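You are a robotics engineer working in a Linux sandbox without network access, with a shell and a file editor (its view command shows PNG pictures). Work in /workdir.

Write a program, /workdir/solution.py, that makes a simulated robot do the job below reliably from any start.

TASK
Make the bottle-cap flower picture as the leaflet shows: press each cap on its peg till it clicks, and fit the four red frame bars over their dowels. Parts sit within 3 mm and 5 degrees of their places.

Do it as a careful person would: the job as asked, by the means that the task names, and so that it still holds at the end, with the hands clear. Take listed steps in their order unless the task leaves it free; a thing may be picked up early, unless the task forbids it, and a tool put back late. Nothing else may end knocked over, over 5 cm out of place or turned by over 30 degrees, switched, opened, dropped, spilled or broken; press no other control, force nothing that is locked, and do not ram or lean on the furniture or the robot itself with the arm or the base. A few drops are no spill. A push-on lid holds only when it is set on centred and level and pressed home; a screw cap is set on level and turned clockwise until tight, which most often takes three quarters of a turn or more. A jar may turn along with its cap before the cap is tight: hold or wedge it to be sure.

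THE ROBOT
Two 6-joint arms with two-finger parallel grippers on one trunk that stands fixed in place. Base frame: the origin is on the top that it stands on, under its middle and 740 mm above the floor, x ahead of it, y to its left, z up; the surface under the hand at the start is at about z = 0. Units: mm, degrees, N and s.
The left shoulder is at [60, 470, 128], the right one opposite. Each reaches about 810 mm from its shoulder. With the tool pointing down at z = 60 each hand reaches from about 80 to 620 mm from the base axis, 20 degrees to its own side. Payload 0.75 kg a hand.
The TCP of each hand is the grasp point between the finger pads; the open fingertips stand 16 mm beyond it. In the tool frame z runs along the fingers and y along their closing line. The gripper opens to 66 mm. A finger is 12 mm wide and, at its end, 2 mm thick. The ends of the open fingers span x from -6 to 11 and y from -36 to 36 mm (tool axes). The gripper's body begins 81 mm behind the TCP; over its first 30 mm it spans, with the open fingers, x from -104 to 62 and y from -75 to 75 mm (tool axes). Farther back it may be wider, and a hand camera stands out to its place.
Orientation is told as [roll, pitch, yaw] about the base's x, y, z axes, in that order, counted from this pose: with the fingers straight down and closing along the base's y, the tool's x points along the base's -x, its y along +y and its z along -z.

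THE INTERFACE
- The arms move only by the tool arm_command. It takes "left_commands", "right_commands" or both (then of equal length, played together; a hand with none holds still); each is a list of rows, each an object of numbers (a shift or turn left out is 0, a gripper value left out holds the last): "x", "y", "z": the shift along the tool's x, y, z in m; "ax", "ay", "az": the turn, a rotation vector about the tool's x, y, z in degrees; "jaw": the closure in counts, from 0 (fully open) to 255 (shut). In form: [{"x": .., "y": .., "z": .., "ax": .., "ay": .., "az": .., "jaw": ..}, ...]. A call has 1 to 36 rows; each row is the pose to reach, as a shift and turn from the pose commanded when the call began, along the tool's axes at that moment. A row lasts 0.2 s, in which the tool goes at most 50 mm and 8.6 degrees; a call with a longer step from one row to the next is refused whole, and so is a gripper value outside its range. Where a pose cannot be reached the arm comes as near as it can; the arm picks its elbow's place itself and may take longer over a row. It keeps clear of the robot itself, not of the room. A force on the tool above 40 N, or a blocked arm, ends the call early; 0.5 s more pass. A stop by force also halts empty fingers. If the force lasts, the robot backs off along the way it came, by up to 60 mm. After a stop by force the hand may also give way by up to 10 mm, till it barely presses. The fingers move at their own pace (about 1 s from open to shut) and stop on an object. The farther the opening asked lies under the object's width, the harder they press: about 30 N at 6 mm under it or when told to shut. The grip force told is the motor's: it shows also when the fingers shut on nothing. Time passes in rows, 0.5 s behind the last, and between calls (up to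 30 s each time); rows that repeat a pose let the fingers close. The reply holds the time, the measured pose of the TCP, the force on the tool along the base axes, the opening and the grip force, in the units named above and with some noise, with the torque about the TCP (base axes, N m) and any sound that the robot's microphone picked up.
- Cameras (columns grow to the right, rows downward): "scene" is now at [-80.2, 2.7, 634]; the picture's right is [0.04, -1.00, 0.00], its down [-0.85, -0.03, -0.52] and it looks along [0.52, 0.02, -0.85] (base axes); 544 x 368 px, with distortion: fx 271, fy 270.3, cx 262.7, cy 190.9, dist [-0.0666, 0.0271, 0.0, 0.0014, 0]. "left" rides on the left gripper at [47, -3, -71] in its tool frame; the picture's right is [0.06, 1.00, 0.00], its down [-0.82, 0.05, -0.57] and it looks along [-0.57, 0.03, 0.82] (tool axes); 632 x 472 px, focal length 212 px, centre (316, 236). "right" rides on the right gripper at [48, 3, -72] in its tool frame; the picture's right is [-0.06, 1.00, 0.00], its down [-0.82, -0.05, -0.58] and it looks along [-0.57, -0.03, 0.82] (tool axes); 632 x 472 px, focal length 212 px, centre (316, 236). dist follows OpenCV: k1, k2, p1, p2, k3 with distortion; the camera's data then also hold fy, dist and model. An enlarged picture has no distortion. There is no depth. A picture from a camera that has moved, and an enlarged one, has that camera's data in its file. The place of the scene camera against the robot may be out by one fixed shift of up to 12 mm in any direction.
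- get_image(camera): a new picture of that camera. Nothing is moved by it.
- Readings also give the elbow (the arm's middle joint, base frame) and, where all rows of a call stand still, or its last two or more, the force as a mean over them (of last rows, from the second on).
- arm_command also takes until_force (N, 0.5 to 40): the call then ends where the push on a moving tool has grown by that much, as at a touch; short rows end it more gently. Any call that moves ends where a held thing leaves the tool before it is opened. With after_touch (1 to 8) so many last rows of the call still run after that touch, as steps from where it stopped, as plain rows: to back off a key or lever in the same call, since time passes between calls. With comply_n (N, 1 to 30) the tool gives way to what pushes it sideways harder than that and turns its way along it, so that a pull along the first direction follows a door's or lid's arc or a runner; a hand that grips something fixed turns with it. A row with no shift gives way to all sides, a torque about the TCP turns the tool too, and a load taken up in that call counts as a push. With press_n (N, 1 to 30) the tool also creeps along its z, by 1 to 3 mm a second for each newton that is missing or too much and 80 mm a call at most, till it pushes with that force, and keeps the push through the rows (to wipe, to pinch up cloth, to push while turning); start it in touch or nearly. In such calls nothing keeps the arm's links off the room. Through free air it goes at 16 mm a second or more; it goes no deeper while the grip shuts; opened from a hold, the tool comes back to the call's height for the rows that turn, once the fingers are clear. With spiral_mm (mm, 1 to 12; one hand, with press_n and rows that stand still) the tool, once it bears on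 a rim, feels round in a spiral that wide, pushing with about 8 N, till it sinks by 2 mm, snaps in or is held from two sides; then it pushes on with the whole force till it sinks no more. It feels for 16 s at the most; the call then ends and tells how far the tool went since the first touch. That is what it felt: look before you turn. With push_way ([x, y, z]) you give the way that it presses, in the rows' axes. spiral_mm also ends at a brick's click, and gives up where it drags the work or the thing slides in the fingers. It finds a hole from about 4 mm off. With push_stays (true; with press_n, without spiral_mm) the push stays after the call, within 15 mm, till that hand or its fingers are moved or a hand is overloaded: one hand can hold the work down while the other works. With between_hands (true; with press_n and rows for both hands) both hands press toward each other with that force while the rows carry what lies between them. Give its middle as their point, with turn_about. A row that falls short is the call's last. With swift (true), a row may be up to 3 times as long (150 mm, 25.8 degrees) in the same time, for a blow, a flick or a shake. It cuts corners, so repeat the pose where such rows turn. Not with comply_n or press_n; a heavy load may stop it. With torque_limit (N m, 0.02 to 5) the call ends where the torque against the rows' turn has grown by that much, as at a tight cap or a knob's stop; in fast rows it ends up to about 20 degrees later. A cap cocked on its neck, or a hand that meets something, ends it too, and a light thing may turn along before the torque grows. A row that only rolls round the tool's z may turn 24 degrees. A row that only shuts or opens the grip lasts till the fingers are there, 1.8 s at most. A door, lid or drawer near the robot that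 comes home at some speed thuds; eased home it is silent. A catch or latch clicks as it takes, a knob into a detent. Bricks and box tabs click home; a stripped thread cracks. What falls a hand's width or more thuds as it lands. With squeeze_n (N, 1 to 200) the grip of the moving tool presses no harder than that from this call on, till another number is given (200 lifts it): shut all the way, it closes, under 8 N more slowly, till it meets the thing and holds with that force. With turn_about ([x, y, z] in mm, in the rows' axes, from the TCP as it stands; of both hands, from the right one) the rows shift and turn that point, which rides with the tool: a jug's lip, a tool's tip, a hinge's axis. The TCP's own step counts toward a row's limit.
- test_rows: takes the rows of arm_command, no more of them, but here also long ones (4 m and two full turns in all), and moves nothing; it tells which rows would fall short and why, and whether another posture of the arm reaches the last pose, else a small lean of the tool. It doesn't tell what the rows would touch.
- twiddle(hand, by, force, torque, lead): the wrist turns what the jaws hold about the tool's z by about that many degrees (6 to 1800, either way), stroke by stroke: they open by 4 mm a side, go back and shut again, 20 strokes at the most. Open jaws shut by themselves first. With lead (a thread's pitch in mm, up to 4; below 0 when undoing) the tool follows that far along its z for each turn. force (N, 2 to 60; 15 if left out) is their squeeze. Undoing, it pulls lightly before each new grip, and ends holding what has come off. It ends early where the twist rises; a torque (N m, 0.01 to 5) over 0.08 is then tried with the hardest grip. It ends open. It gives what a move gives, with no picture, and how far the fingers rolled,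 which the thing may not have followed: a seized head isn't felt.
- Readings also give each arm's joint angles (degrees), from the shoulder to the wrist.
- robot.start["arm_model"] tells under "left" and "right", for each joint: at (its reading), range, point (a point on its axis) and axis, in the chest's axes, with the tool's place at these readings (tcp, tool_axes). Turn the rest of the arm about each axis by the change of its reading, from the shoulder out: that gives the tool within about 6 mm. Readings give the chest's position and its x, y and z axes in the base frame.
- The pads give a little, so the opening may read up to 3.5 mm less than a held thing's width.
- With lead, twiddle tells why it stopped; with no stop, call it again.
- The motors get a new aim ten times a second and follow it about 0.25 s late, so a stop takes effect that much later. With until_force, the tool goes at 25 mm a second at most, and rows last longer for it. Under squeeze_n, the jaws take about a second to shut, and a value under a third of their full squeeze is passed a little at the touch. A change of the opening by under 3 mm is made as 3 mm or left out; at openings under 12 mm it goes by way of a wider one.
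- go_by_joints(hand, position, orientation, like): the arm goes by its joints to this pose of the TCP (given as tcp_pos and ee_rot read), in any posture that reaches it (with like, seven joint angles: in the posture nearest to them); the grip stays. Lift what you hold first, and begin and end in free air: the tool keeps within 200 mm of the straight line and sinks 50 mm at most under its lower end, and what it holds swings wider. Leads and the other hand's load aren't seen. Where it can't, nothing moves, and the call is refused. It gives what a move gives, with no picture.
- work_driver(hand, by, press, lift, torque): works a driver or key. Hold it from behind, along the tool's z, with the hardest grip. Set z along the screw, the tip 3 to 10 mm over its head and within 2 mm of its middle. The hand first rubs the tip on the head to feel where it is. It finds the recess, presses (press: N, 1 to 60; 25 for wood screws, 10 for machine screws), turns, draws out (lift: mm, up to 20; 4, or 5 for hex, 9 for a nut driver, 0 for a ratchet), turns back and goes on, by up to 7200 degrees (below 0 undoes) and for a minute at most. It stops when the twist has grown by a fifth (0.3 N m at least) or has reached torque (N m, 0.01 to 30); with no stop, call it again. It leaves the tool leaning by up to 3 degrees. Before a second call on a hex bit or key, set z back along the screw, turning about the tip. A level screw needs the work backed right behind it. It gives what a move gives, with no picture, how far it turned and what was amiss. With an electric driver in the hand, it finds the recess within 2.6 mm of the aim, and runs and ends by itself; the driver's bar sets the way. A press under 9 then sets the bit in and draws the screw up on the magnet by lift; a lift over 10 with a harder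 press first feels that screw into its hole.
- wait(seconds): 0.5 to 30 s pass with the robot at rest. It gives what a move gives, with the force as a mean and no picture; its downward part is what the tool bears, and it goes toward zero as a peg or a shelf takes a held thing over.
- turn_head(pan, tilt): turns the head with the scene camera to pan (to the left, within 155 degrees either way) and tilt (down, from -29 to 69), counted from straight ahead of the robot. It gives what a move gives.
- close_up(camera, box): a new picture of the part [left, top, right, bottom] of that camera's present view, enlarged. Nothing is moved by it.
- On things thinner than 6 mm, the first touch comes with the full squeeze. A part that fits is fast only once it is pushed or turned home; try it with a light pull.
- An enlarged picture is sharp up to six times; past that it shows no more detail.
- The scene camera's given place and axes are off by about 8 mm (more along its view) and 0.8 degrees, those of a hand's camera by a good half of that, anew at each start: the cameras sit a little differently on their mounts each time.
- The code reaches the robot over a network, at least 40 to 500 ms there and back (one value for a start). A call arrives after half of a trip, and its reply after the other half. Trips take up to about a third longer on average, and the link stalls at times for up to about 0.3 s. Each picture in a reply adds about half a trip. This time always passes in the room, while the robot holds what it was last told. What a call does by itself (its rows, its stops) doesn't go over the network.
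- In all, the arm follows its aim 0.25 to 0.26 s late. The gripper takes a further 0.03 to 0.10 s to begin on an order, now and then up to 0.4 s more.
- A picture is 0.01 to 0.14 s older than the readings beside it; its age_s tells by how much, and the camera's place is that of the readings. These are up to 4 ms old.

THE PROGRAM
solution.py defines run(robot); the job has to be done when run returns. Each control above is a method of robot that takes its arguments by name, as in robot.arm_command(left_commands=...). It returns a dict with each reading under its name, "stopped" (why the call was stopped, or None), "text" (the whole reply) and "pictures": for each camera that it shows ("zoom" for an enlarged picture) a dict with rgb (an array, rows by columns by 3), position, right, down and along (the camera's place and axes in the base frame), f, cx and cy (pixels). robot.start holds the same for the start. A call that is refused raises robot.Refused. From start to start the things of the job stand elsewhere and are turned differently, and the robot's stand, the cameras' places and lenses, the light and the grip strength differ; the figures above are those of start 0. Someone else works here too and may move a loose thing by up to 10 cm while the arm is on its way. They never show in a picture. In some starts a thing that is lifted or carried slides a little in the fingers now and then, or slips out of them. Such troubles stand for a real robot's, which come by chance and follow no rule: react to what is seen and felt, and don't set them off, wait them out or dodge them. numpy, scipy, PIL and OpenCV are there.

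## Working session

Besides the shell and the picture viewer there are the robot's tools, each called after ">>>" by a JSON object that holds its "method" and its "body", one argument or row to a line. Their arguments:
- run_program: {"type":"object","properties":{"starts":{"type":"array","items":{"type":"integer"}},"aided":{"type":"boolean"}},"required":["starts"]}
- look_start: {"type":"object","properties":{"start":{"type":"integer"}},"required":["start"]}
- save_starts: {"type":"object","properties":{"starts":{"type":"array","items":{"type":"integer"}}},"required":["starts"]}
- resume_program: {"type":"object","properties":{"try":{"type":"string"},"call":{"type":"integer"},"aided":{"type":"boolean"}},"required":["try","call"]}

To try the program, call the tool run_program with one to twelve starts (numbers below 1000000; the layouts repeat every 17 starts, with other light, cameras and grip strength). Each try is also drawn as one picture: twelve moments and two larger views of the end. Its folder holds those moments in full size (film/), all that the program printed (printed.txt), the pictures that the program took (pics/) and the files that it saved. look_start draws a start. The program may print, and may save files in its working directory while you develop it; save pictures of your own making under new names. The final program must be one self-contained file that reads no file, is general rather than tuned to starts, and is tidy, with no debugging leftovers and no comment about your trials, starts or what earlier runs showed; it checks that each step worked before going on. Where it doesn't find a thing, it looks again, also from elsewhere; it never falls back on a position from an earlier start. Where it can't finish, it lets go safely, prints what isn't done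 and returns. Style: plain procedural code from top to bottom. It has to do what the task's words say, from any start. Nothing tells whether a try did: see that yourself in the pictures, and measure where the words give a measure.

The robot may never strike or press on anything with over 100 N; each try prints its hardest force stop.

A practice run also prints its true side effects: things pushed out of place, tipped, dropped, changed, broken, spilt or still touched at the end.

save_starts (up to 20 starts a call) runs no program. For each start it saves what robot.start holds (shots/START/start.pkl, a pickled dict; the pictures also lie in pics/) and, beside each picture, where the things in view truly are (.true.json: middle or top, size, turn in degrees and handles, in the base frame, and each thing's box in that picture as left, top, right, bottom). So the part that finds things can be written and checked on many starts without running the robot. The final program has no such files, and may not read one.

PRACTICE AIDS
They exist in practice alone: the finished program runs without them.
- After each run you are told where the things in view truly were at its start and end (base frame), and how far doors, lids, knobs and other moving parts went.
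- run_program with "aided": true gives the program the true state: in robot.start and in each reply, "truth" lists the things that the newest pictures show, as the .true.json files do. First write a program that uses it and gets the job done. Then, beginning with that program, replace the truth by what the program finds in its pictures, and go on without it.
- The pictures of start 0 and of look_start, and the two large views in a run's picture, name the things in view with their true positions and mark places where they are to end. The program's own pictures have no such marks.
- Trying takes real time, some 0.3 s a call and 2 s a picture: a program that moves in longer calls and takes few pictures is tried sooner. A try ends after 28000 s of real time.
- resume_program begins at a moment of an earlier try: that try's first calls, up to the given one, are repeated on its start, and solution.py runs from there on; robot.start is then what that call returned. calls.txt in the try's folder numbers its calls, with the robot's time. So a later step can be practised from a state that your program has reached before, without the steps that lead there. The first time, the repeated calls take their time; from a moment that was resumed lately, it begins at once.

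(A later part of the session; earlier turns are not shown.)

View /workdir/v/a.png

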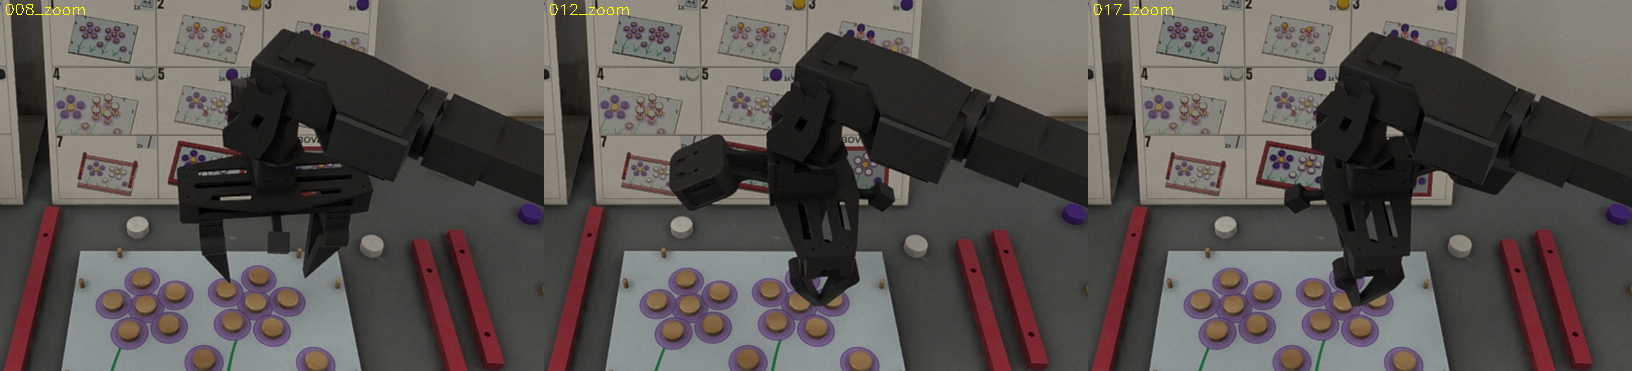

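View /workdir/v/b.png

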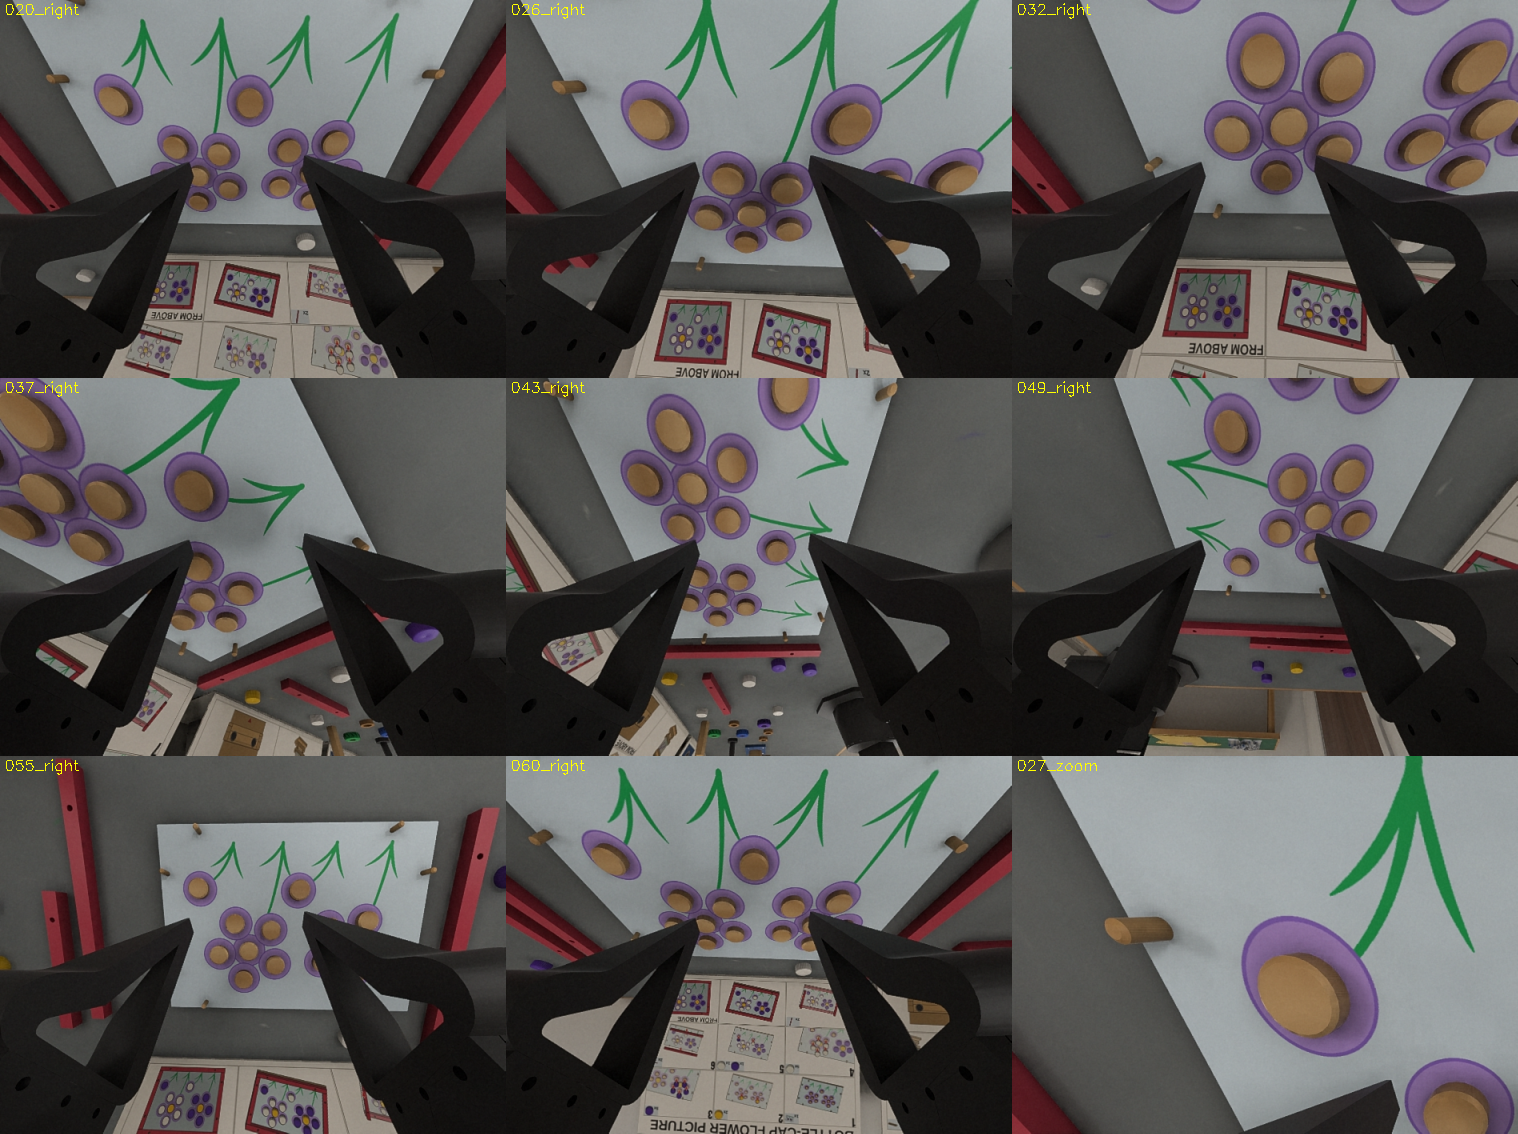

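```bash
cd /workdir; mkdir -p dev; cat > dev/common.py <<'E'
import numpy as np, cv2, pickle, json, glob
from scipy.spatial.transform import Rotation as Rot
from scipy.optimize import least_squares
from scipy.ndimage import map_coordinates
def camT(p):
    T=np.eye(4); R=np.c_[p['right'],p['down'],p['along']]; u,_,v=np.linalg.svd(R); T[:3,:3]=u@v; T[:3,3]=p['position']; return T
def proj(p,T,P):
    q=(np.asarray(P,float)-T[:3,3])@T[:3,:3]
    return np.stack([p['cx']+p['f']*q[...,0]/q[...,2],p['cy']+p['f']*q[...,1]/q[...,2]],-1)
def back(p,T,uv,z):
    uv=np.asarray(uv,float)
    d=np.stack([(uv[...,0]-p['cx'])/p['f'],(uv[...,1]-p['cy'])/p['f'],np.ones(uv.shape[:-1])],-1)@T[:3,:3].T
    return T[:3,3]+d*((z-T[2,3])/d[...,2])[...,None]
def loadpic(f):
    p=json.load(open(f[:-4]+'.json')); p={k:(np.array(v) if isinstance(v,list) else v) for k,v in p.items()}
    p['rgb']=cv2.imread(f)[:,:,::-1].copy(); return p
def ortho(p,T,z,xr,yr,s):
    xs=np.arange(xr[1],xr[0],-1/s); ys=np.arange(yr[1],yr[0],-1/s)
    Y,X=np.meshgrid(ys,xs); uv=proj(p,T,np.stack([X,Y,X*0+z],-1)).astype(np.float32)
    return cv2.remap(p['rgb'],uv[...,0],uv[...,1],cv2.INTER_LINEAR)
def save(f,im): cv2.imwrite(f,im[:,:,::-1] if im.ndim==3 else im)
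E
cat > dev/b1.py <<'E'
from common import *
p=loadpic('../runs/003_start0/pics/006_zoom.png')
c=np.array([[107,24],[486,25.5],[537,287],[66.5,286]])
T=camT(p)
for z in (6,10):
    P=back(p,T,c,z); print(P.round(1)); print(np.linalg.norm(P-np.roll(P,1,0),axis=1))
obj=np.array([[115,160,0],[115,-160,0],[-115,-160,0],[-115,160,0.]])
H=cv2.getPerspectiveTransform(c.astype(np.float32),obj[:,:2].astype(np.float32))
rings=np.array([[203,108],[198,68],[248,88],[238,136],[179,145],[156,101],[365,104],[369,65],[412,98],[390,142],[331,133],[321,84],[289,187],[454,190]],np.float32)
print(cv2.perspectiveTransform(rings[None],H)[0].round(1).tolist())
dw=np.array([[165,32],[429,33],[109,77],[486,77],[89,212],[511,213],[140,274],[463,274]],np.float32)
print(cv2.perspectiveTransform(dw[None],H)[0].round(1).tolist())
E
cd dev; python3 b1.py
```

```text
[[ 481.7  146.4    6. ]
 [ 479.8 -184.2    6. ]
 [ 242.8 -183.1    6. ]
 [ 243.8  145.6    6. ]]
[237.97782653 330.59490741 237.00453849 328.64069066]
[[ 478.4  145.5   10. ]
 [ 476.5 -183.    10. ]
 [ 241.  -182.    10. ]
 [ 241.9  144.7   10. ]]
[236.51176876 328.55828393 235.54447665 326.61610609]
[[30.399999618530273, 74.80000305175781], [69.30000305175781, 80.80000305175781], [49.599998474121094, 39.900001525878906], [4.800000190734863, 46.70000076293945], [-3.4000000953674316, 91.30000305175781], [36.79999923706055, 112.0999984741211], [34.70000076293945, -52.5], [72.9000015258789, -58.20000076293945], [40.5, -90.0999984741211], [-0.20000000298023224, -69.30000305175781], [7.699999809265137, -24.600000381469727], [53.79999923706055, -18.399999618530273], [-39.0, 8.100000381469727], [-41.099998474121094, -112.9000015258789]]
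[[106.5999984741211, 110.5], [106.5999984741211, -110.80000305175781], [60.0, 151.8000030517578], [61.29999923706055, -151.89999389648438], [-59.599998474121094, 152.10000610351562], [-59.5, -151.60000610351562], [-106.30000305175781, 111.0], [-105.80000305175781, -110.80000305175781]]
```

```bash
cd /workdir/dev; cat > b2.py <<'E'
from common import *
import sys
ZB=8.0
rings=np.array([[30.4,74.8],[69.3,80.8],[49.6,39.9],[4.8,46.7],[-3.4,91.3],[36.8,112.1],[34.7,-52.5],[72.9,-58.2],[40.5,-90.1],[-0.2,-69.3],[7.7,-24.6],[53.8,-18.4],[-39,8.1],[-41.1,-112.9]])
RR=20.5
def pert(T,x):
    D=np.eye(4); D[:3,:3]=Rot.from_rotvec(x[3:]).as_matrix(); D[:3,3]=x[:3]
    return T@D
def purple(rgb):
    a=cv2.GaussianBlur(rgb.astype(np.float32),(0,0),0.8); s=a.sum(2)+30
    return (np.minimum(a[...,0],a[...,2])-a[...,1])*3/s, a
def cost_init(p,T0):
    s,a=purple(p['rgb']); m=(s>0.07)&(a[...,2]>a[...,0]); 
    br=(a[...,0]>a[...,2]*1.5)&(a[...,1]>a[...,2]*1.2)&(a[...,0]>50)
    m=(m|br).astype(np.float32); dark=a.max(2)<50
    gx,gy=np.meshgrid(np.arange(-112,113,3.),np.arange(-157,158,3.)); G=np.stack([gx.ravel(),gy.ravel(),gx.ravel()*0+ZB],-1)
    tm=(np.linalg.norm(G[:,None,:2]-rings[None],axis=2).min(1)<RR).astype(float)
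    best=None
    rng=np.random.default_rng(0)
    for k in range(12):
        T=pert(T0,np.r_[rng.normal(0,6,3),rng.normal(0,0.03,3)]*(k>0))
        for sig in (12,6,3):
            mb=cv2.GaussianBlur(m,(0,0),sig)
            def res(x):
                uv=proj(p,pert(T,x),G[ok]); return np.r_[map_coordinates(mb,[uv[:,1],uv[:,0]],order=1,mode='nearest')-tm[ok],x[:3]*0.02,x[3:]*2]
            uv=proj(p,T,G); q=(G-T[:3,3])@T[:3,2]; ok=(q>10)&(uv[:,0]>1)&(uv[:,0]<630)&(uv[:,1]>1)&(uv[:,1]<470)
            ok[ok]=~dark[uv[ok,1].astype(int),uv[ok,0].astype(int)]
            r=least_squares(res,np.zeros(6),x_scale=[1,1,1,.01,.01,.01],diff_step=None,max_nfev=15,jac=lambda x:np.stack([(res(x+e)-res(x-e))/(2*e.sum()) for e in np.diag([.3,.3,.3,.003,.003,.003])],1)); T=pert(T,r.x)
        c=r.cost/ok.sum()
        if best is None or c<best[0]: best=(c,T)
    return best
def draw(p,T,rings=rings):
    im=p['rgb'].copy(); t=np.linspace(0,2*np.pi,60)
    for c in rings:
        P=np.c_[c[0]+RR*np.cos(t),c[1]+RR*np.sin(t),t*0+ZB]
        if ((P-T[:3,3])@T[:3,2]).min()<5: continue
        cv2.polylines(im,[(proj(p,T,P)*16).astype(np.int32)],True,(255,255,0),1,cv2.LINE_AA,4)
    return im
if __name__=='__main__':
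    L=pickle.load(open('../runs/004_start0/log.pkl','rb'))
    B=np.eye(4); B[:3,3]=[356,-15,0]
    V=[]
    for i,(tag,r) in enumerate(L):
        if tag=='img':
            h=L[i-1][0][1]; p=r['pictures'][h]
            c,T=cost_init(p,np.linalg.inv(B)@camT(p))
            E=np.linalg.inv(camT(p))@B@T
            print(h,round(c,4),E[:3,3].round(1),np.degrees(Rot.from_matrix(E[:3,:3]).as_rotvec()).round(1),flush=True)
            V.append(dict(h=h,T=T,read=L[i-1][1],cmd=L[i-1][0],pics=[p,L[i+1][1]['pictures']['zoom'],L[i+2][1]['pictures']['zoom']]))
    pickle.dump(V,open('V.pkl','wb'))
    ims=[cv2.resize(draw(v['pics'][0],v['T']),None,fx=.6,fy=.6,interpolation=cv2.INTER_AREA) for v in V]
    save('../v/a.png',np.vstack([np.hstack(ims[i:i+4]) for i in range(0,16,4)]))
E
time python3 b2.py
```

```text
right 0.014 [1.  5.9 7.6] [-0.6  1.6 -3. ]
right 0.0149 [2.1 8.1 9.3] [ 0.3  1.3 -3.1]
right 0.0158 [1.  7.4 9.5] [ 0.3  1.7 -2.9]
right 0.0138 [-10.4   4.    5.8] [ 0.3  2.  -2.5]
right 0.0149 [-16.4  -4.7  -0.3] [-0.2  3.  -2.3]
right 0.0127 [15.6 -7.2 -0.1] [-1.6  1.7 -3.1]
right 0.0125 [-0.8 12.9  4.6] [ 0.2  2.  -2.9]
right 0.0166 [ 0.8  4.  10.7] [ 0.1  1.7 -2.9]
left 0.0152 [-2.   4.7  9.2] [ 1.3 -0.5 -2.2]
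left 0.0153 [-3.6  7.4 10.8] [ 2.3  0.4 -2.7]
left 0.0172 [-1.9  7.7 12.3] [ 2.1 -0.4 -2.9]
left 0.0167 [8.1 2.4 9.1] [ 0.5 -1.3 -2.9]
left 0.0166 [ 8.1 -5.8  6.5] [-1.7  0.4 -2.2]
left 0.0122 [-13.3  -4.6   3.6] [ 1.9  2.  -0.9]
left 0.0136 [3.3 9.  7.6] [ 1.  -2.3 -1.9]
left 0.0172 [-3.4  1.3 11. ] [ 2.5  0.8 -2.2]
real	0m35.380s
user	1m9.642s
sys	0m0.260s
```

View /workdir/v/a.png

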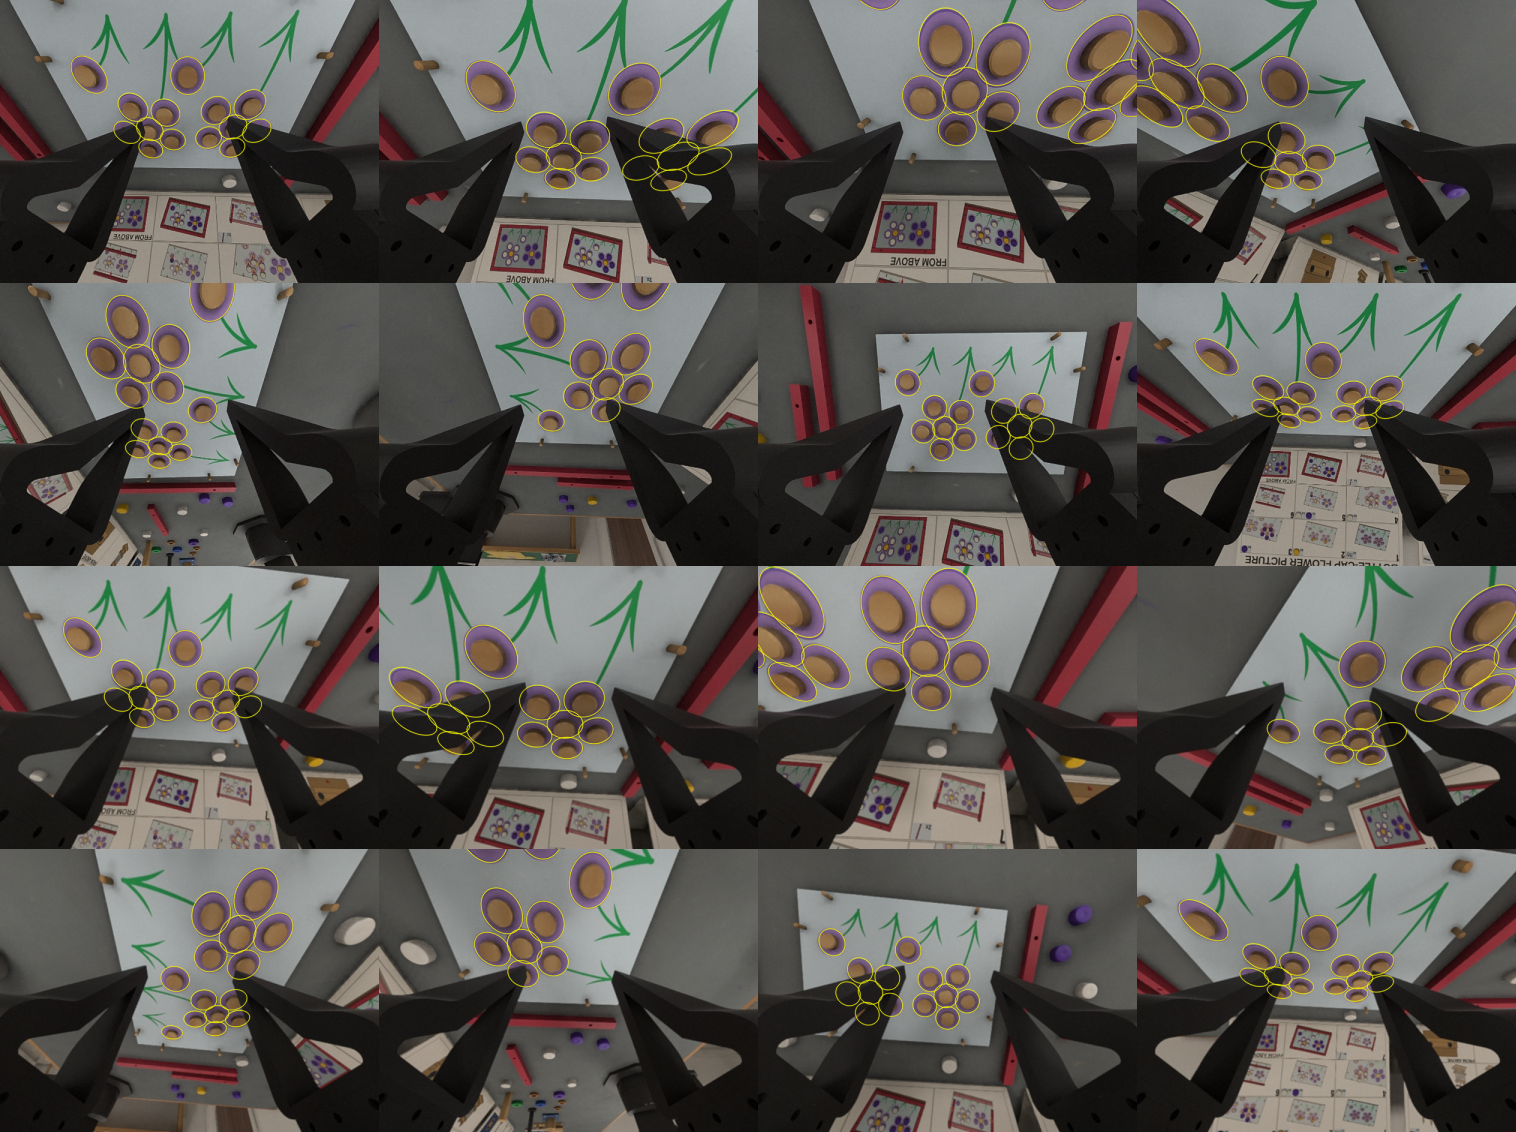

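```bash
cd /workdir/dev; cat > b3.py <<'E'
from common import *
from b2 import pert, rings as rings0, ZB
V=pickle.load(open('V.pkl','rb'))
for v in V:
    for p in v['pics']:
        p['cx']-=0.5; p['cy']-=0.5
        p['a']=cv2.GaussianBlur(p['rgb'].astype(np.float32),(0,0),0.6)
print([(p['f'],p['cx'],p['cy'],p['age_s']) for p in V[0]['pics']])
def samples(rings,RR,hx,hy=160):
    t=np.linspace(0,2*np.pi,72,endpoint=False); n=np.c_[np.cos(t),np.sin(t)]
    P=[];N=[];K=[]
    for i,c in enumerate(rings):
        P.append(c+RR*n);N.append(n);K.append(np.c_[np.full(72,i),np.arange(72)])
    for j,(nx,ny) in enumerate([(1,0),(-1,0),(0,1),(0,-1)]):
        s=np.linspace(-.97,.97,120)
        P.append(np.c_[np.full(120,nx*hx),s*hy] if nx else np.c_[s*hx,np.full(120,ny*hy)]); N.append(np.tile([nx,ny],(120,1))); K.append(np.c_[np.full(120,14+j),np.arange(120)])
    return np.vstack(P),np.vstack(N),np.vstack(K)
def measure(p,T,P,N,K,rng):
    P3=np.c_[P,np.full(len(P),ZB)]; Tn=np.c_[-N[:,1],N[:,0],N[:,0]*0]
    z=(P3-T[:3,3])@T[:3,2]
    uv=proj(p,T,P3); tg=proj(p,T,P3+0.1*Tn)-uv; tg/=np.linalg.norm(tg,axis=1)[:,None]; n=np.c_[tg[:,1],-tg[:,0]]
    o=proj(p,T,P3+0.1*np.c_[N,N[:,0]*0])-uv; n*=np.sign((o*n).sum(1))[:,None]
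    ok=(z>15)&(uv[:,0]>12)&(uv[:,0]<620)&(uv[:,1]>12)&(uv[:,1]<460)
    d=np.arange(-rng-3,rng+3.01,0.5); idx=np.nonzero(ok)[0]
    S=uv[idx,None]+d[None,:,None]*n[idx,None]
    prof=np.stack([map_coordinates(p['a'][...,c],[S[...,1],S[...,0]],order=1,mode='nearest') for c in range(3)],-1)
    out=[]
    for k,i in enumerate(idx):
        g=prof[k,:,1]; ring=K[i,0]<14
        gr=(g[2:]-g[:-2])*(1 if ring else -1); j=np.argmax(gr[5:-5])+5
        if gr[j]<8: continue
        a=prof[k,j+1-4]; b=prof[k,j+1+4]
        if not ring: a,b=b,a
        if not(b[1]>95 and b[2]>=b[0] and b[1]>b[0]*0.98 and b[1]<b[0]*1.15): continue
        if ring and not(a[2]>a[1]*1.2 and a[0]>a[1]*1.08): continue
        if not ring and a.max()<45: continue
        den=gr[j-1]-2*gr[j]+gr[j+1]
        off=0.5*(gr[j-1]-gr[j+1])/den if den<0 else 0
        out.append((i,*(uv[i]+(d[j+1]+np.clip(off,-1,1)*.5)*n[i]),*n[i]))
    return np.array(out).reshape(-1,5)
if __name__=='__main__':
  g=np.r_[rings0.ravel(),20.3,115,1.0,0,0]
  for it,rng in enumerate((6,4,3,2)):
    P,N,K=samples(g[:28].reshape(14,2),g[28],g[29])
    M=[[measure(p,v['T'],P,N,K,rng*(2 if j and it<2 else 1)) for j,p in enumerate(v['pics'])] for v in V]
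    def res1(g,vi,x):
        P,N,K=samples(g[:28].reshape(14,2),g[28],g[29]); P3=np.c_[P,np.full(len(P),ZB)]; T=pert(V[vi]['T'],x); R=[]
        for j,(p,m) in enumerate(zip(V[vi]['pics'],M[vi])):
            s=p['f']/212.2
            q=dict(f=p['f']*g[30],cx=p['cx']+g[31]*s,cy=p['cy']+g[32]*s)
            R.append(((proj(q,T,P3[m[:,0].astype(int)])-m[:,1:3])*m[:,3:5]).sum(1))
        return np.concatenate(R)
    from scipy.sparse import lil_matrix
    ns=[sum(len(m) for m in Mv) for Mv in M]; sp=lil_matrix((sum(ns),33+6*len(V))); o=0
    for i,n in enumerate(ns): sp[o:o+n,:33]=1; sp[o:o+n,33+6*i:39+6*i]=1; o+=n
    f=lambda x:np.concatenate([res1(x[:33],i,x[33+6*i:39+6*i]) for i in range(len(V))])
    x=np.r_[g,np.zeros(6*len(V))]
    for _ in range(4):
        r=f(x); w=1/np.sqrt(1+(r/0.5)**2); J=np.zeros((len(r),len(x)))
        for k in range(33): e=np.zeros(len(x)); e[k]=1e-4; J[:,k]=(f(x+e)-r)/1e-4
        for k in range(6):
            e=np.zeros(len(x)); e[33+k::6]=1e-5; D=(f(x+e)-r)/1e-5; o=0
            for i,n in enumerate(ns): J[o:o+n,33+6*i+k]=D[o:o+n]; o+=n
        x-=np.linalg.lstsq(J*w[:,None],r*w,rcond=None)[0]
    g=x[:33]
    for i,v in enumerate(V): v['T']=pert(v['T'],x[33+6*i:39+6*i])
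    print(len(r),np.median(abs(f(x))),g[28:].round(4))
  print(g[:28].reshape(14,2).round(2))
  R=g[:28].reshape(14,2)
  for c in (0,6): d=R[c+1:c+6]-R[c]; print(np.linalg.norm(d,axis=1).round(2),np.degrees(np.arctan2(d[:,1],d[:,0])).round(1), R[c+1:c+6].mean(0))
  pickle.dump(V,open('V2.pkl','wb'))
E
time python3 b3.py
```

```text
[(212.2, 315.5, 235.5, 0.03), (424.4, 631.5, 471.5, 0.034), (424.4, -0.5, 471.5, 0.029)]
17922 1.842974468579933 [2.108500e+01 1.149338e+02 1.000000e+00 4.260000e-02 9.590000e-02]
17767 0.13725169037543772 [ 2.110780e+01  1.149556e+02  9.996000e-01  3.140000e-02 -1.240000e-02]
17754 0.1094205583658244 [2.110730e+01 1.149495e+02 9.998000e-01 2.580000e-02 4.900000e-03]
17752 0.09518526639137415 [ 2.110740e+01  1.149508e+02  9.997000e-01  2.870000e-02 -1.700000e-03]
[[ 3.0100e+01  7.4010e+01]
 [ 6.7700e+01  8.0700e+01]
 [ 4.8160e+01  4.0420e+01]
 [ 3.7200e+00  4.6620e+01]
 [-3.9800e+00  9.0730e+01]
 [ 3.5450e+01  1.1180e+02]
 [ 3.4110e+01 -5.2300e+01]
 [ 7.1730e+01 -5.8830e+01]
 [ 3.9470e+01 -8.9920e+01]
 [ 3.0000e-02 -6.8860e+01]
 [ 7.7200e+00 -2.4740e+01]
 [ 5.2170e+01 -1.8560e+01]
 [-4.0070e+01  7.8500e+00]
 [-4.2080e+01 -1.1249e+02]]
[38.19 38.13 38.03 37.96 38.16] [  10.1  -61.7 -133.9  153.9   81.9] [30.21130579 74.05466323]
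[38.19 38.   37.89 38.15 38.27] [  -9.8  -81.9 -154.1  133.8   61.8] [ 34.22476282 -52.18436796]
real	0m9.255s
user	0m10.877s
sys	0m0.851s
```

```bash
cd /workdir/dev; cat > b4.py <<'E'
from common import *
from b2 import ZB
V=pickle.load(open('V2.pkl','rb'))
pegs=[(30,74)]+[(30+38*np.cos(a),74+38*np.sin(a)) for a in np.radians(10-72*np.arange(5))]+[(34,-52)]+[(34+38*np.cos(a),-52+38*np.sin(a)) for a in np.radians(-10-72*np.arange(5))]+[(-40,8),(-42,-112)]
dow=[(sx*106,sy*110) for sx in(1,-1) for sy in (1,-1)]+[(sx*60,sy*151) for sx in(1,-1) for sy in (1,-1)]
t=np.linspace(0,2*np.pi,90,endpoint=False)
def hull(p,T,c,prof):
    P=np.vstack([np.c_[c[0]+r*np.cos(t),c[1]+r*np.sin(t),t*0+ZB+z] for r,z in prof])
    uv=proj(p,T,P); i=cv2.convexHull(uv.astype(np.float32),returnPoints=False)[:,0]; return uv[i],P[i]
def edges(p,T,c,prof,rng):
    if (np.r_[c,ZB]-T[:3,3])@T[:3,2]<40: return None
    H,P=hull(p,T,c,prof)
    if H.min()<8 or H[:,0].max()>622 or H[:,1].max()>462 or np.ptp(H[:,0])<18: return None
    Hc=np.vstack([H,H[:1]]); s=np.r_[0,np.cumsum(np.linalg.norm(np.diff(Hc,axis=0),axis=1))]; q=np.linspace(0,s[-1],60,endpoint=False)
    f=lambda q:np.c_[np.interp(q%s[-1],s,Hc[:,0]),np.interp(q%s[-1],s,Hc[:,1])]
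    uv=f(q); tg=f(q+1)-f(q-1); tg/=np.linalg.norm(tg,axis=1)[:,None]; n=np.c_[tg[:,1],-tg[:,0]]; n*=np.sign(((uv-uv.mean(0))*n).sum(1))[:,None]
    d=np.arange(-rng-2,rng+2.01,.25); S=uv[:,None]+d[None,:,None]*n[:,None]
    a=np.stack([map_coordinates(p['a'][...,k],[S[...,1],S[...,0]],order=1,mode='nearest') for k in range(3)],-1)
    sg=(a[...,2]-a[...,0])
    out=[]
    for k in range(60):
        lo,hi=sg[k,:4].mean(),sg[k,-4:].mean()
        if lo>-12 or hi<3: continue
        j=np.nonzero(sg[k]>(lo+hi)/2)[0][0]
        out.append(uv[k]+n[k]*(d[j]-.125))
    return np.array(out) if len(out)>30 else None
def sd(H,E):
    a=H; b=np.roll(H,-1,0); e=b-a; n=np.c_[e[:,1],-e[:,0]]; n/=np.linalg.norm(n,axis=1)[:,None]+1e-9; n*=np.sign(((a-H.mean(0))*n).sum(1))[:,None]
    return ((E[:,None]-a[None])*n[None]).sum(2).max(1)
for name,C,g in (('peg',pegs,[11.5,7,10.5,8.5]),('dowel',dow,[3,12,2.5,13])):
  C=np.array(C,float); g=np.array(g,float)
  prof=lambda g:[(g[0],0),(g[0],g[1]),(g[2],g[3])]
  for rng in (6,3,2):
    M=[(p,v['T'],i,edges(p,v['T'],c,prof(g),rng)) for v in V for p in v['pics'][(1 if name=='peg' else 0):] for i,c in enumerate(C)]; M=[m for m in M if m[3] is not None]
    def f(x):
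        return np.concatenate([sd(hull(p,T,x[4:].reshape(-1,2)[i],prof(x))[0],E) for p,T,i,E in M]+[0.05*(x[4:]-C.ravel())])
    r=least_squares(f,np.r_[g,C.ravel()],loss='soft_l1',f_scale=.4,diff_step=None,max_nfev=6); g=r.x[:4]; C=r.x[4:].reshape(-1,2)
    print(name,len(M),np.median(abs(r.fun)),g.round(2))
  print(np.c_[C,C-np.array(pegs if name=='peg' else dow),np.bincount([m[2] for m in M],minlength=len(C))].round(2).tolist())
E
time python3 b4.py; cd ..; python3 - <<'E'
import cv2,numpy as np
a=cv2.imread('runs/004_start0/pics/027_zoom.png')[160:400,100:500]
b=cv2.imread('runs/004_start0/pics/038_zoom.png')[0:240,0:400]
cv2.imwrite('v/a.png',cv2.resize(np.hstack([a,b]),None,fx=2,fy=2,interpolation=cv2.INTER_CUBIC))
E
```

```text
peg 79 0.45879095313950563 [11.64  8.04 10.87  8.64]
peg 79 0.24021003371285668 [11.74  7.57 10.21  9.03]
peg 79 0.18238900705071032 [11.77  7.52 10.2   9.04]
[[30.22, 74.1, 0.22, 0.1, 4.0], [67.67, 80.72, 0.25, 0.12, 2.0], [48.08, 40.47, 0.24, 0.03, 4.0], [3.72, 46.73, 0.12, 0.07, 10.0], [-4.05, 90.86, 0.11, 0.21, 8.0], [35.52, 111.92, 0.23, 0.29, 2.0], [34.23, -52.22, 0.23, -0.22, 5.0], [71.72, -58.84, 0.3, -0.24, 3.0], [39.48, -89.98, 0.19, -0.35, 3.0], [-0.02, -68.92, 0.14, -0.26, 7.0], [7.72, -24.79, 0.11, -0.13, 10.0], [52.05, -18.58, 0.21, -0.13, 5.0], [-40.07, 7.96, -0.07, -0.04, 9.0], [-42.02, -112.37, -0.02, -0.37, 7.0]]
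dowel 17 0.3336025825530712 [ 2.82 12.02  2.63 13.07]
dowel 16 0.2185450738270145 [ 2.86 12.15  2.85 12.69]
dowel 13 0.21713818802170692 [ 2.81 12.47  2.89 12.54]
[[106.0, 110.0, -0.0, -0.0, 0.0], [106.0, -110.0, 0.0, 0.0, 0.0], [-106.3, 110.44, -0.3, 0.44, 4.0], [-106.26, -110.26, -0.26, -0.26, 1.0], [60.0, 151.0, 0.0, 0.0, 0.0], [60.24, -151.46, 0.24, -0.46, 2.0], [-60.08, 151.6, -0.08, 0.6, 4.0], [-60.17, -151.57, -0.17, -0.57, 2.0]]
real	0m14.123s
user	0m16.021s
sys	0m0.212s
```

View /workdir/v/a.png

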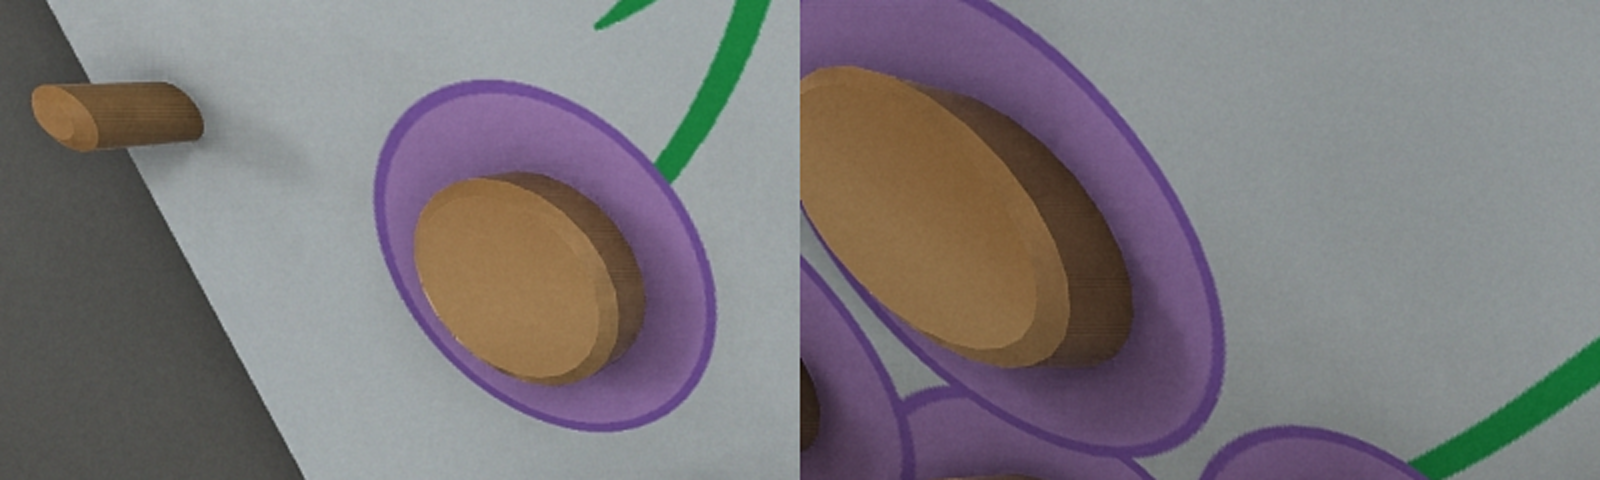

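```bash
cd /workdir/dev; cat > kin.py <<'E'
import numpy as np
from scipy.spatial.transform import Rotation as Rot
R0=np.diag([-1.,1,-1])
def rot(v): return Rot.from_rotvec(v).as_matrix()
def pose(p,R=np.eye(3)):
    T=np.eye(4); T[:3,:3]=R; T[:3,3]=p; return T
def rpy(o): return Rot.from_euler('xyz',o,degrees=True).as_matrix()@R0
def torpy(R): return Rot.from_matrix(R@R0).as_euler('xyz',degrees=True)
def read_T(r,h): return pose(r[h+'_tcp_pos'],rpy(r[h+'_ee_rot']))
def read_q(r,h): return np.radians(np.array(r[h+'_joint angles'])[[0,1,3,4,5,6]])
SIDE={'left':1,'right':-1}
def Rx(a): c,s=np.cos(a),np.sin(a); return np.array([[1,0,0],[0,c,-s],[0,s,c]])
def Ry(a): c,s=np.cos(a),np.sin(a); return np.array([[c,0,s],[0,1,0],[-s,0,c]])
def Rz(a): c,s=np.cos(a),np.sin(a); return np.array([[c,-s,0],[s,c,0],[0,0,1]])
LT=199.7
def fk(q,h,full=False):
    s=-SIDE[h]; p=np.array([60,-470.*s,128.0]); pts=[p]; ax=[np.array([0,0,s*1.])]
    R=Rz(s*q[0]); pts.append(p); ax.append(R[:,1]); R=R@Ry(q[1]); p=p+R@[59.55,0,300]
    pts.append(p); ax.append(R[:,1]); R=R@Ry(q[2]-np.pi/2+np.arctan2(59.55,300)); p=p+R@[300,0,0]
    pts.append(p); ax.append(s*R[:,0]); R=R@Rx(s*q[3])
    pts.append(p); ax.append(R[:,1]); R=R@Ry(q[4])
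    pts.append(p); ax.append(s*R[:,0]); R=R@Rx(s*q[5])
    T=pose(p+R@[LT,0,0],R@Ry(np.pi/2))
    return (T,np.array(pts),np.array(ax)) if full else T
E
cat > k1.py <<'E'
from common import *; from kin import *
np.set_printoptions(suppress=True,linewidth=160)
for s in range(17):
    d=pickle.load(open(f'../shots/{s}/start.pkl','rb'))
    for h in SIDE:
        T=read_T(d,h); M=np.linalg.inv(T)@camT(d['pictures'][h]); F=fk(read_q(d,h),h); E=np.linalg.inv(T)@F
        print(s,h,M[:3,3].round(1),np.degrees(Rot.from_matrix(M[:3,:3]).as_rotvec()).round(1),'fk',(F-T)[:3,3].round(1),np.degrees(Rot.from_matrix(E[:3,:3]).as_rotvec()).round(1))
E
python3 k1.py
```

```text
0 left [ 47.2  -3.7 -72. ] [-28.1 -26.3  83.7] fk [-21.1  24.4 -53.8] [-8.5  7.3  0.1]
0 right [ 48.1   2.4 -71.5] [-26.9 -28.4  90.3] fk [-20.2 -27.  -54.1] [9.  6.8 0. ]
1 left [ 47.1  -3.2 -72. ] [-28.1 -26.5  83.6] fk [-25.1  30.  -54.1] [-8.6  7.2  0.1]
1 right [ 47.4   2.5 -71.6] [-26.9 -28.5  90.2] fk [-20.1 -28.3 -53.8] [ 9.   6.6 -0.1]
2 left [ 48.1  -3.2 -72.1] [-28.1 -26.5  83.5] fk [-26.2  30.6 -54.2] [-8.5  7.3  0.1]
2 right [ 48.3   3.2 -71.9] [-26.9 -28.6  90.1] fk [-20.6 -28.3 -54.3] [ 9.1  6.6 -0.1]
3 left [ 47.1  -3.1 -72. ] [-28.  -26.3  83.7] fk [-19.6  22.7 -53.7] [-8.6  7.5  0. ]
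3 right [ 47.5   2.4 -71.2] [-26.8 -28.4  90.2] fk [-16.3 -24.2 -53.4] [9.2 6.4 0. ]
4 left [ 50.7  -3.6 -70. ] [-28.  -26.5  83.6] fk [-33.7  29.4 -53.2] [-7.3  8.4  0.1]
4 right [ 47.8   3.4 -71.8] [-26.8 -28.5  90.2] fk [-23.  -28.6 -54.1] [ 8.7  7.  -0.1]
5 left [ 48.9  -3.5 -71.4] [-28.1 -26.4  83.6] fk [-20.1  28.6 -53.8] [-9.1  6.6 -0. ]
5 right [ 48.8   3.  -70.9] [-26.8 -28.5  90.2] fk [-33.1 -29.6 -53.8] [7.5 8.5 0. ]
6 left [ 48.1  -3.3 -71.7] [-28.  -26.5  83.6] fk [-26.2  33.1 -53.7] [-8.6  7.  -0. ]
6 right [ 47.7   3.2 -71.8] [-26.9 -28.7  90.3] fk [-33.7 -29.9 -53.7] [7.4 8.5 0. ]
7 left [ 47.4  -2.2 -71.9] [-28.  -26.5  83.6] fk [-38.2  24.  -53.9] [-6.   9.6  0.1]
7 right [ 46.9   2.9 -71.8] [-26.8 -28.6  90.2] fk [-25.1 -32.5 -54.1] [8.8 7.  0. ]
8 left [ 46.3  -3.  -71.8] [-28.1 -26.5  83.6] fk [-26.6  33.7 -53.5] [-8.7  7.   0.1]
8 right [ 47.6   2.5 -71.7] [-26.9 -28.5  90.2] fk [-25.  -32.  -53.6] [ 8.8  6.9 -0. ]
9 left [ 48.   -3.5 -72.4] [-28.1 -26.4  83.7] fk [-26.3  19.9 -53.8] [-6.8  9.   0.1]
9 right [ 47.9   3.1 -71.9] [-27.  -28.5  90.3] fk [-13.4 -27.1 -53.4] [ 9.9  5.1 -0. ]
10 left [ 47.4  -3.3 -72.1] [-28.1 -26.4  83.7] fk [-20.4  23.4 -53.5] [-8.4  7.3  0.1]
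10 right [ 47.6   2.8 -71.9] [-27.  -28.5  90.2] fk [-19.2 -35.4 -53.8] [9.8 5.5 0. ]
11 left [ 47.4  -2.7 -71.8] [-28.1 -26.5  83.5] fk [-32.2  28.8 -53.8] [-7.4  8.4 -0. ]
11 right [ 47.5   3.  -71.8] [-26.9 -28.5  90.1] fk [-22.2 -26.6 -53.7] [ 8.6  7.1 -0.1]
12 left [ 47.2  -3.5 -72.6] [-28.1 -26.6  83.5] fk [-24.1  30.2 -53.7] [-8.7  7.1  0.1]
12 right [ 47.9   2.2 -71.7] [-26.8 -28.5  90.1] fk [-23.2 -30.8 -53.5] [ 8.8  6.8 -0.1]
13 left [ 47.   -3.1 -72.2] [-28.2 -26.4  83.7] fk [-35.7   4.3 -54. ] [-1.3 11.2 -0. ]
13 right [ 47.4   2.  -71.9] [-26.9 -28.5  90.2] fk [-11.1 -17.8 -51.6] [ 9.4  6.3 -0. ]
14 left [ 48.   -3.4 -72.3] [-28.  -26.5  83.7] fk [-33.   29.  -53.4] [-7.4  8.5  0.1]
14 right [ 48.1   3.4 -71.8] [-26.9 -28.6  90.2] fk [-26.1 -33.  -53.9] [8.8 7.  0. ]
15 left [ 47.9  -3.  -72. ] [-28.1 -26.4  83.7] fk [-26.2  31.  -54.3] [-8.6  7.4  0.1]
15 right [ 47.7   3.3 -71.5] [-26.8 -28.4  90.3] fk [-15.3 -22.9 -53. ] [ 9.2  6.5 -0. ]
16 left [ 46.9  -3.2 -72.2] [-28.1 -26.4  83.6] fk [-32.5  28.9 -53.7] [-7.6  8.4  0.1]
16 right [ 47.7   2.6 -71.8] [-26.8 -28.5  90.2] fk [-24.9 -32.5 -54.3] [ 8.9  7.  -0. ]
```

```bash
cd /workdir/dev; sed -i 's/R=R@Ry(q\[2\]-np.pi\/2+np.arctan2(59.55,300))/R=R@Ry(q[2]-np.pi\/2)/' kin.py; cat >> kin.py <<'E'
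def ik(T,h):
    s=-SIDE[h]; w=T[:3,3]-LT*T[:3,2]-[60,-470.*s,128.0]
    a=np.arctan2(w[1],w[0]); r=np.hypot(w[0],w[1]); L1=np.hypot(59.55,300); d=np.hypot(r,w[2]); b=np.arctan2(59.55,300)
    c=(d*d-L1*L1-300**2)/(2*L1*300)
    if abs(c)>1: return None
    e=np.arccos(c); up=np.arctan2(w[2],r)+np.arctan2(300*np.sin(e),L1+300*np.cos(e))
    q1=np.pi/2-up-b; q2=e+b
    M=(Rz(a)@Ry(q1+q2-np.pi/2)).T@T[:3,:3]@Ry(-np.pi/2)
    q4=np.arccos(M[0,0]); q3=np.arctan2(M[1,0],-M[2,0]); q5=np.arctan2(M[0,1],M[0,2])
    return np.array([s*a,q1,q2,s*q3,q4,s*q5])
E
cat > k2.py <<'E'
from common import *; from kin import *
np.set_printoptions(suppress=True,linewidth=160)
V=pickle.load(open('V2.pkl','rb'))
for v in V:
    h=v['h']; d=v['read']; T=read_T(d,h); p=v['pics'][0]; M=np.linalg.inv(T)@camT(p); F=fk(read_q(d,h),h); E=np.linalg.inv(T)@F
    C=pose(v['cmd'][2],rpy(v['cmd'][3]))
    print(h,M[:3,3].round(1),np.degrees(Rot.from_matrix(M[:3,:3]).as_rotvec()).round(1),'fk',(F-T)[:3,3].round(1),np.degrees(Rot.from_matrix(E[:3,:3]).as_rotvec()).round(1),'ik',np.degrees(ik(T,h)-read_q(d,h)).round(1),'sag',np.degrees(ik(T,h)-ik(C,h)).round(2))
E
python3 k2.py
```

```text
right [ 48.1   2.7 -71.9] [-26.9 -28.5  90.2] fk [-0.6  0.2 -0.1] [ 0.   0.  -0.1] ik [-0.1  0.  -0.  -0.  -0.   0. ] sag [-0.28  0.61  0.79 -0.03  0.08  0.41]
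right [ 48.    2.2 -71.7] [-27.  -28.4  90.3] fk [-0.3 -0.3 -0.3] [0.  0.1 0. ] ik [ 0.   0.  -0.1 -0.   0.  -0. ] sag [ 0.17  2.01  0.06 -0.03  0.18  0.36]
right [ 48.1   2.7 -71.8] [-26.9 -28.4  90.2] fk [-0.3  0.5  0.2] [-0.1  0.  -0.1] ik [-0.   0.   0.  -0.1  0.   0. ] sag [-0.16  0.45  1.01  0.03 -0.12  0.33]
right [ 48.1   2.9 -71.6] [-27.  -28.5  90.2] fk [ 0.2 -0.6 -0.6] [0.1 0.2 0. ] ik [ 0.  -0.1  0.   0.  -0.1  0. ] sag [ 0.23  0.42  1.17  0.02 -0.35  0.33]
right [ 47.6   3.2 -71.8] [-27.  -28.5  90.2] fk [ 0.   0.3 -0.3] [-0.1  0.  -0. ] ik [ 0.  -0.1  0.1 -0.  -0.1  0. ] sag [ 0.23  1.81  0.63 -0.15 -0.3   0.46]
right [ 47.    2.5 -71.9] [-26.8 -28.4  90.2] fk [-0.   0.1  0.2] [-0.   0.1 -0. ] ik [ 0.   0.1 -0.1 -0.   0.1  0. ] sag [ 0.27  1.96  0.1  -0.04  0.33 -0.5 ]
right [ 47.7   2.4 -71.7] [-26.9 -28.4  90.2] fk [ 0.4 -0.4 -0.1] [-0.  0.  0.] ik [ 0.1  0.  -0.1 -0.   0.   0. ] sag [ 0.27  1.14 -0.18 -0.3   0.46  0.45]
right [ 47.8   2.6 -71.9] [-26.9 -28.5  90.3] fk [-0.2  0.3  0.2] [-0.   0.  -0.1] ik [-0.  -0.   0.1 -0.  -0.   0. ] sag [-0.06  1.82  0.43  0.26 -0.11 -0.18]
left [ 47.3  -3.6 -72.3] [-28.1 -26.3  83.6] fk [ 0.1 -0.2  0. ] [ 0.1  0.  -0. ] ik [ 0.  -0.   0.1 -0.1 -0.   0. ] sag [ 0.    0.47  1.07  0.04 -0.02 -0.41]
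left [ 47.1  -3.6 -72.2] [-28.1 -26.3  83.6] fk [-0.5 -0.1 -0.1] [-0.1  0.   0.1] ik [-0.1 -0.   0.  -0.  -0.1  0. ] sag [ 0.31  1.76  0.28 -0.01 -0.02  0.3 ]
left [ 47.1  -3.5 -71.8] [-28.1 -26.4  83.7] fk [-0.2 -0.1  0.1] [0.  0.  0.1] ik [-0.  -0.   0.  -0.  -0.   0.1] sag [-0.13  0.34  1.11 -0.05 -0.17  0.28]
left [ 46.8  -3.  -72.2] [-28.  -26.3  83.7] fk [-0.1 -0.1  0.2] [-0.   0.   0.1] ik [-0.  -0.1  0.2  0.  -0.2  0.1] sag [0.18 0.7  0.74 0.03 0.21 0.37]
left [ 47.   -2.5 -72.2] [-28.  -26.4  83.6] fk [-0.   0.1 -0.3] [-0.1  0.1  0. ] ik [-0.  -0.  -0.   0.1  0.   0. ] sag [ 0.3   2.12 -0.05 -0.11  0.21  0.53]
left [ 48.2  -3.1 -72.1] [-28.1 -26.5  83.6] fk [-0.2  0.1 -0.7] [-0.   0.   0.1] ik [ 0.   0.  -0.1 -0.   0.1  0.1] sag [ 0.37  1.8   0.32 -0.03  0.26 -0.3 ]
left [ 47.4  -3.7 -72.1] [-28.1 -26.3  83.6] fk [-0.2  0.2 -0.2] [-0.1  0.1 -0. ] ik [ 0.  -0.1  0.1 -0.  -0.1 -0. ] sag [ 0.3   0.46  1.05 -0.32 -0.28  0.3 ]
left [ 46.7  -3.4 -72.3] [-28.  -26.3  83.7] fk [-0.4 -0.1  0. ] [0.  0.1 0.1] ik [-0.   0.   0.  -0.1 -0.   0.1] sag [-0.25  2.04  0.18  0.28  0.21 -0.29]
```

```bash
cd /workdir/dev; cat > e1.py <<'E'
import pickle
LOG=[]
CMD={}
def run(robot):
    def keep(tag,h,r):
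        LOG.append((tag,h,CMD.get(h),dict(r))); return r
    def go(h,p,o):
        r=robot.go_by_joints(hand=h,position=list(map(float,p)),orientation=list(map(float,o))); CMD[h]=pose(p,rpy(o)); return keep('go',h,r)
    def rows(h,Ts,tag,**kw):
        I=np.linalg.inv(CMD[h]); out=[]
        for T in Ts:
            D=I@T; v=np.degrees(Rot.from_matrix(D[:3,:3]).as_rotvec())
            out.append(dict(x=D[0,3]/1e3,y=D[1,3]/1e3,z=D[2,3]/1e3,ax=v[0],ay=v[1],az=v[2]))
        r=robot.arm_command(**{h+'_commands':out},**kw); CMD[h]=Ts[-1]
        if r['stopped']: print('stopped',r['stopped'])
        return keep(tag,h,r)
    rng=np.random.default_rng(int(robot.start['left_tcp_pos'][0]))
    keep('start','left',robot.start)
    go('left',[330,400,260],[0,0,0])
    h='right'
    go(h,[350,-60,90],[0,0,50]); keep('wait',h,robot.wait(seconds=0.5));keep('wait',h,robot.wait(seconds=2));keep('wait',h,robot.wait(seconds=5))
    q0=ik(CMD[h],h)
    amp=np.radians([0.8,1.5,1.2,1,1,1])
    for k,s in enumerate([0,.25,.5,.75,1,.75,.5,.25,0,-.25,-.5,-.75,-1,-.75,-.5,-.25,0,.25,.5,.75,1]):
        rows(h,[fk(q0+amp*s,h)],'tri')
        if k%2==0: keep('img',h,robot.get_image(camera=h))
    for k in range(6):
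        rows(h,[fk(q0+amp*rng.choice([-2,2],6),h)],'kick')
        rows(h,[fk(q0+amp*s,h) for s in (1,1,-.85,-.85,.7,.7,-.55,-.55,.4,.4,-.25,-.25,0)],'dither')
    for k in range(40):
        rows(h,[fk(q0+amp*rng.uniform(-1.5,1.5,6),h)],'rand')
        if k%4==0: keep('wait',h,robot.wait(seconds=2))
    for h,s in (('right',-1),('left',1)):
        for k in range(22):
            p=[rng.uniform(260,400),s*rng.uniform(0,130),rng.uniform(70,170)]; o=[rng.uniform(-15,15),rng.uniform(-10,20),-s*rng.uniform(-60,110)]
            if ik(pose(p,rpy(o)),h) is None: continue
            try: go(h,p,o)
            except robot.Refused as e: print(e); continue
            if abs(read_q(LOG[-1][3],h)[3])>1.5: print('flip')
            keep('wait',h,robot.wait(seconds=0.5))
            keep('img',h,robot.get_image(camera=h))
        go(h,[330,400*s,260],[0,0,0])
    pickle.dump(LOG,open('log.pkl','wb'))
E
cat kin.py e1.py > ../solution.py
```

```text
(no output)
```

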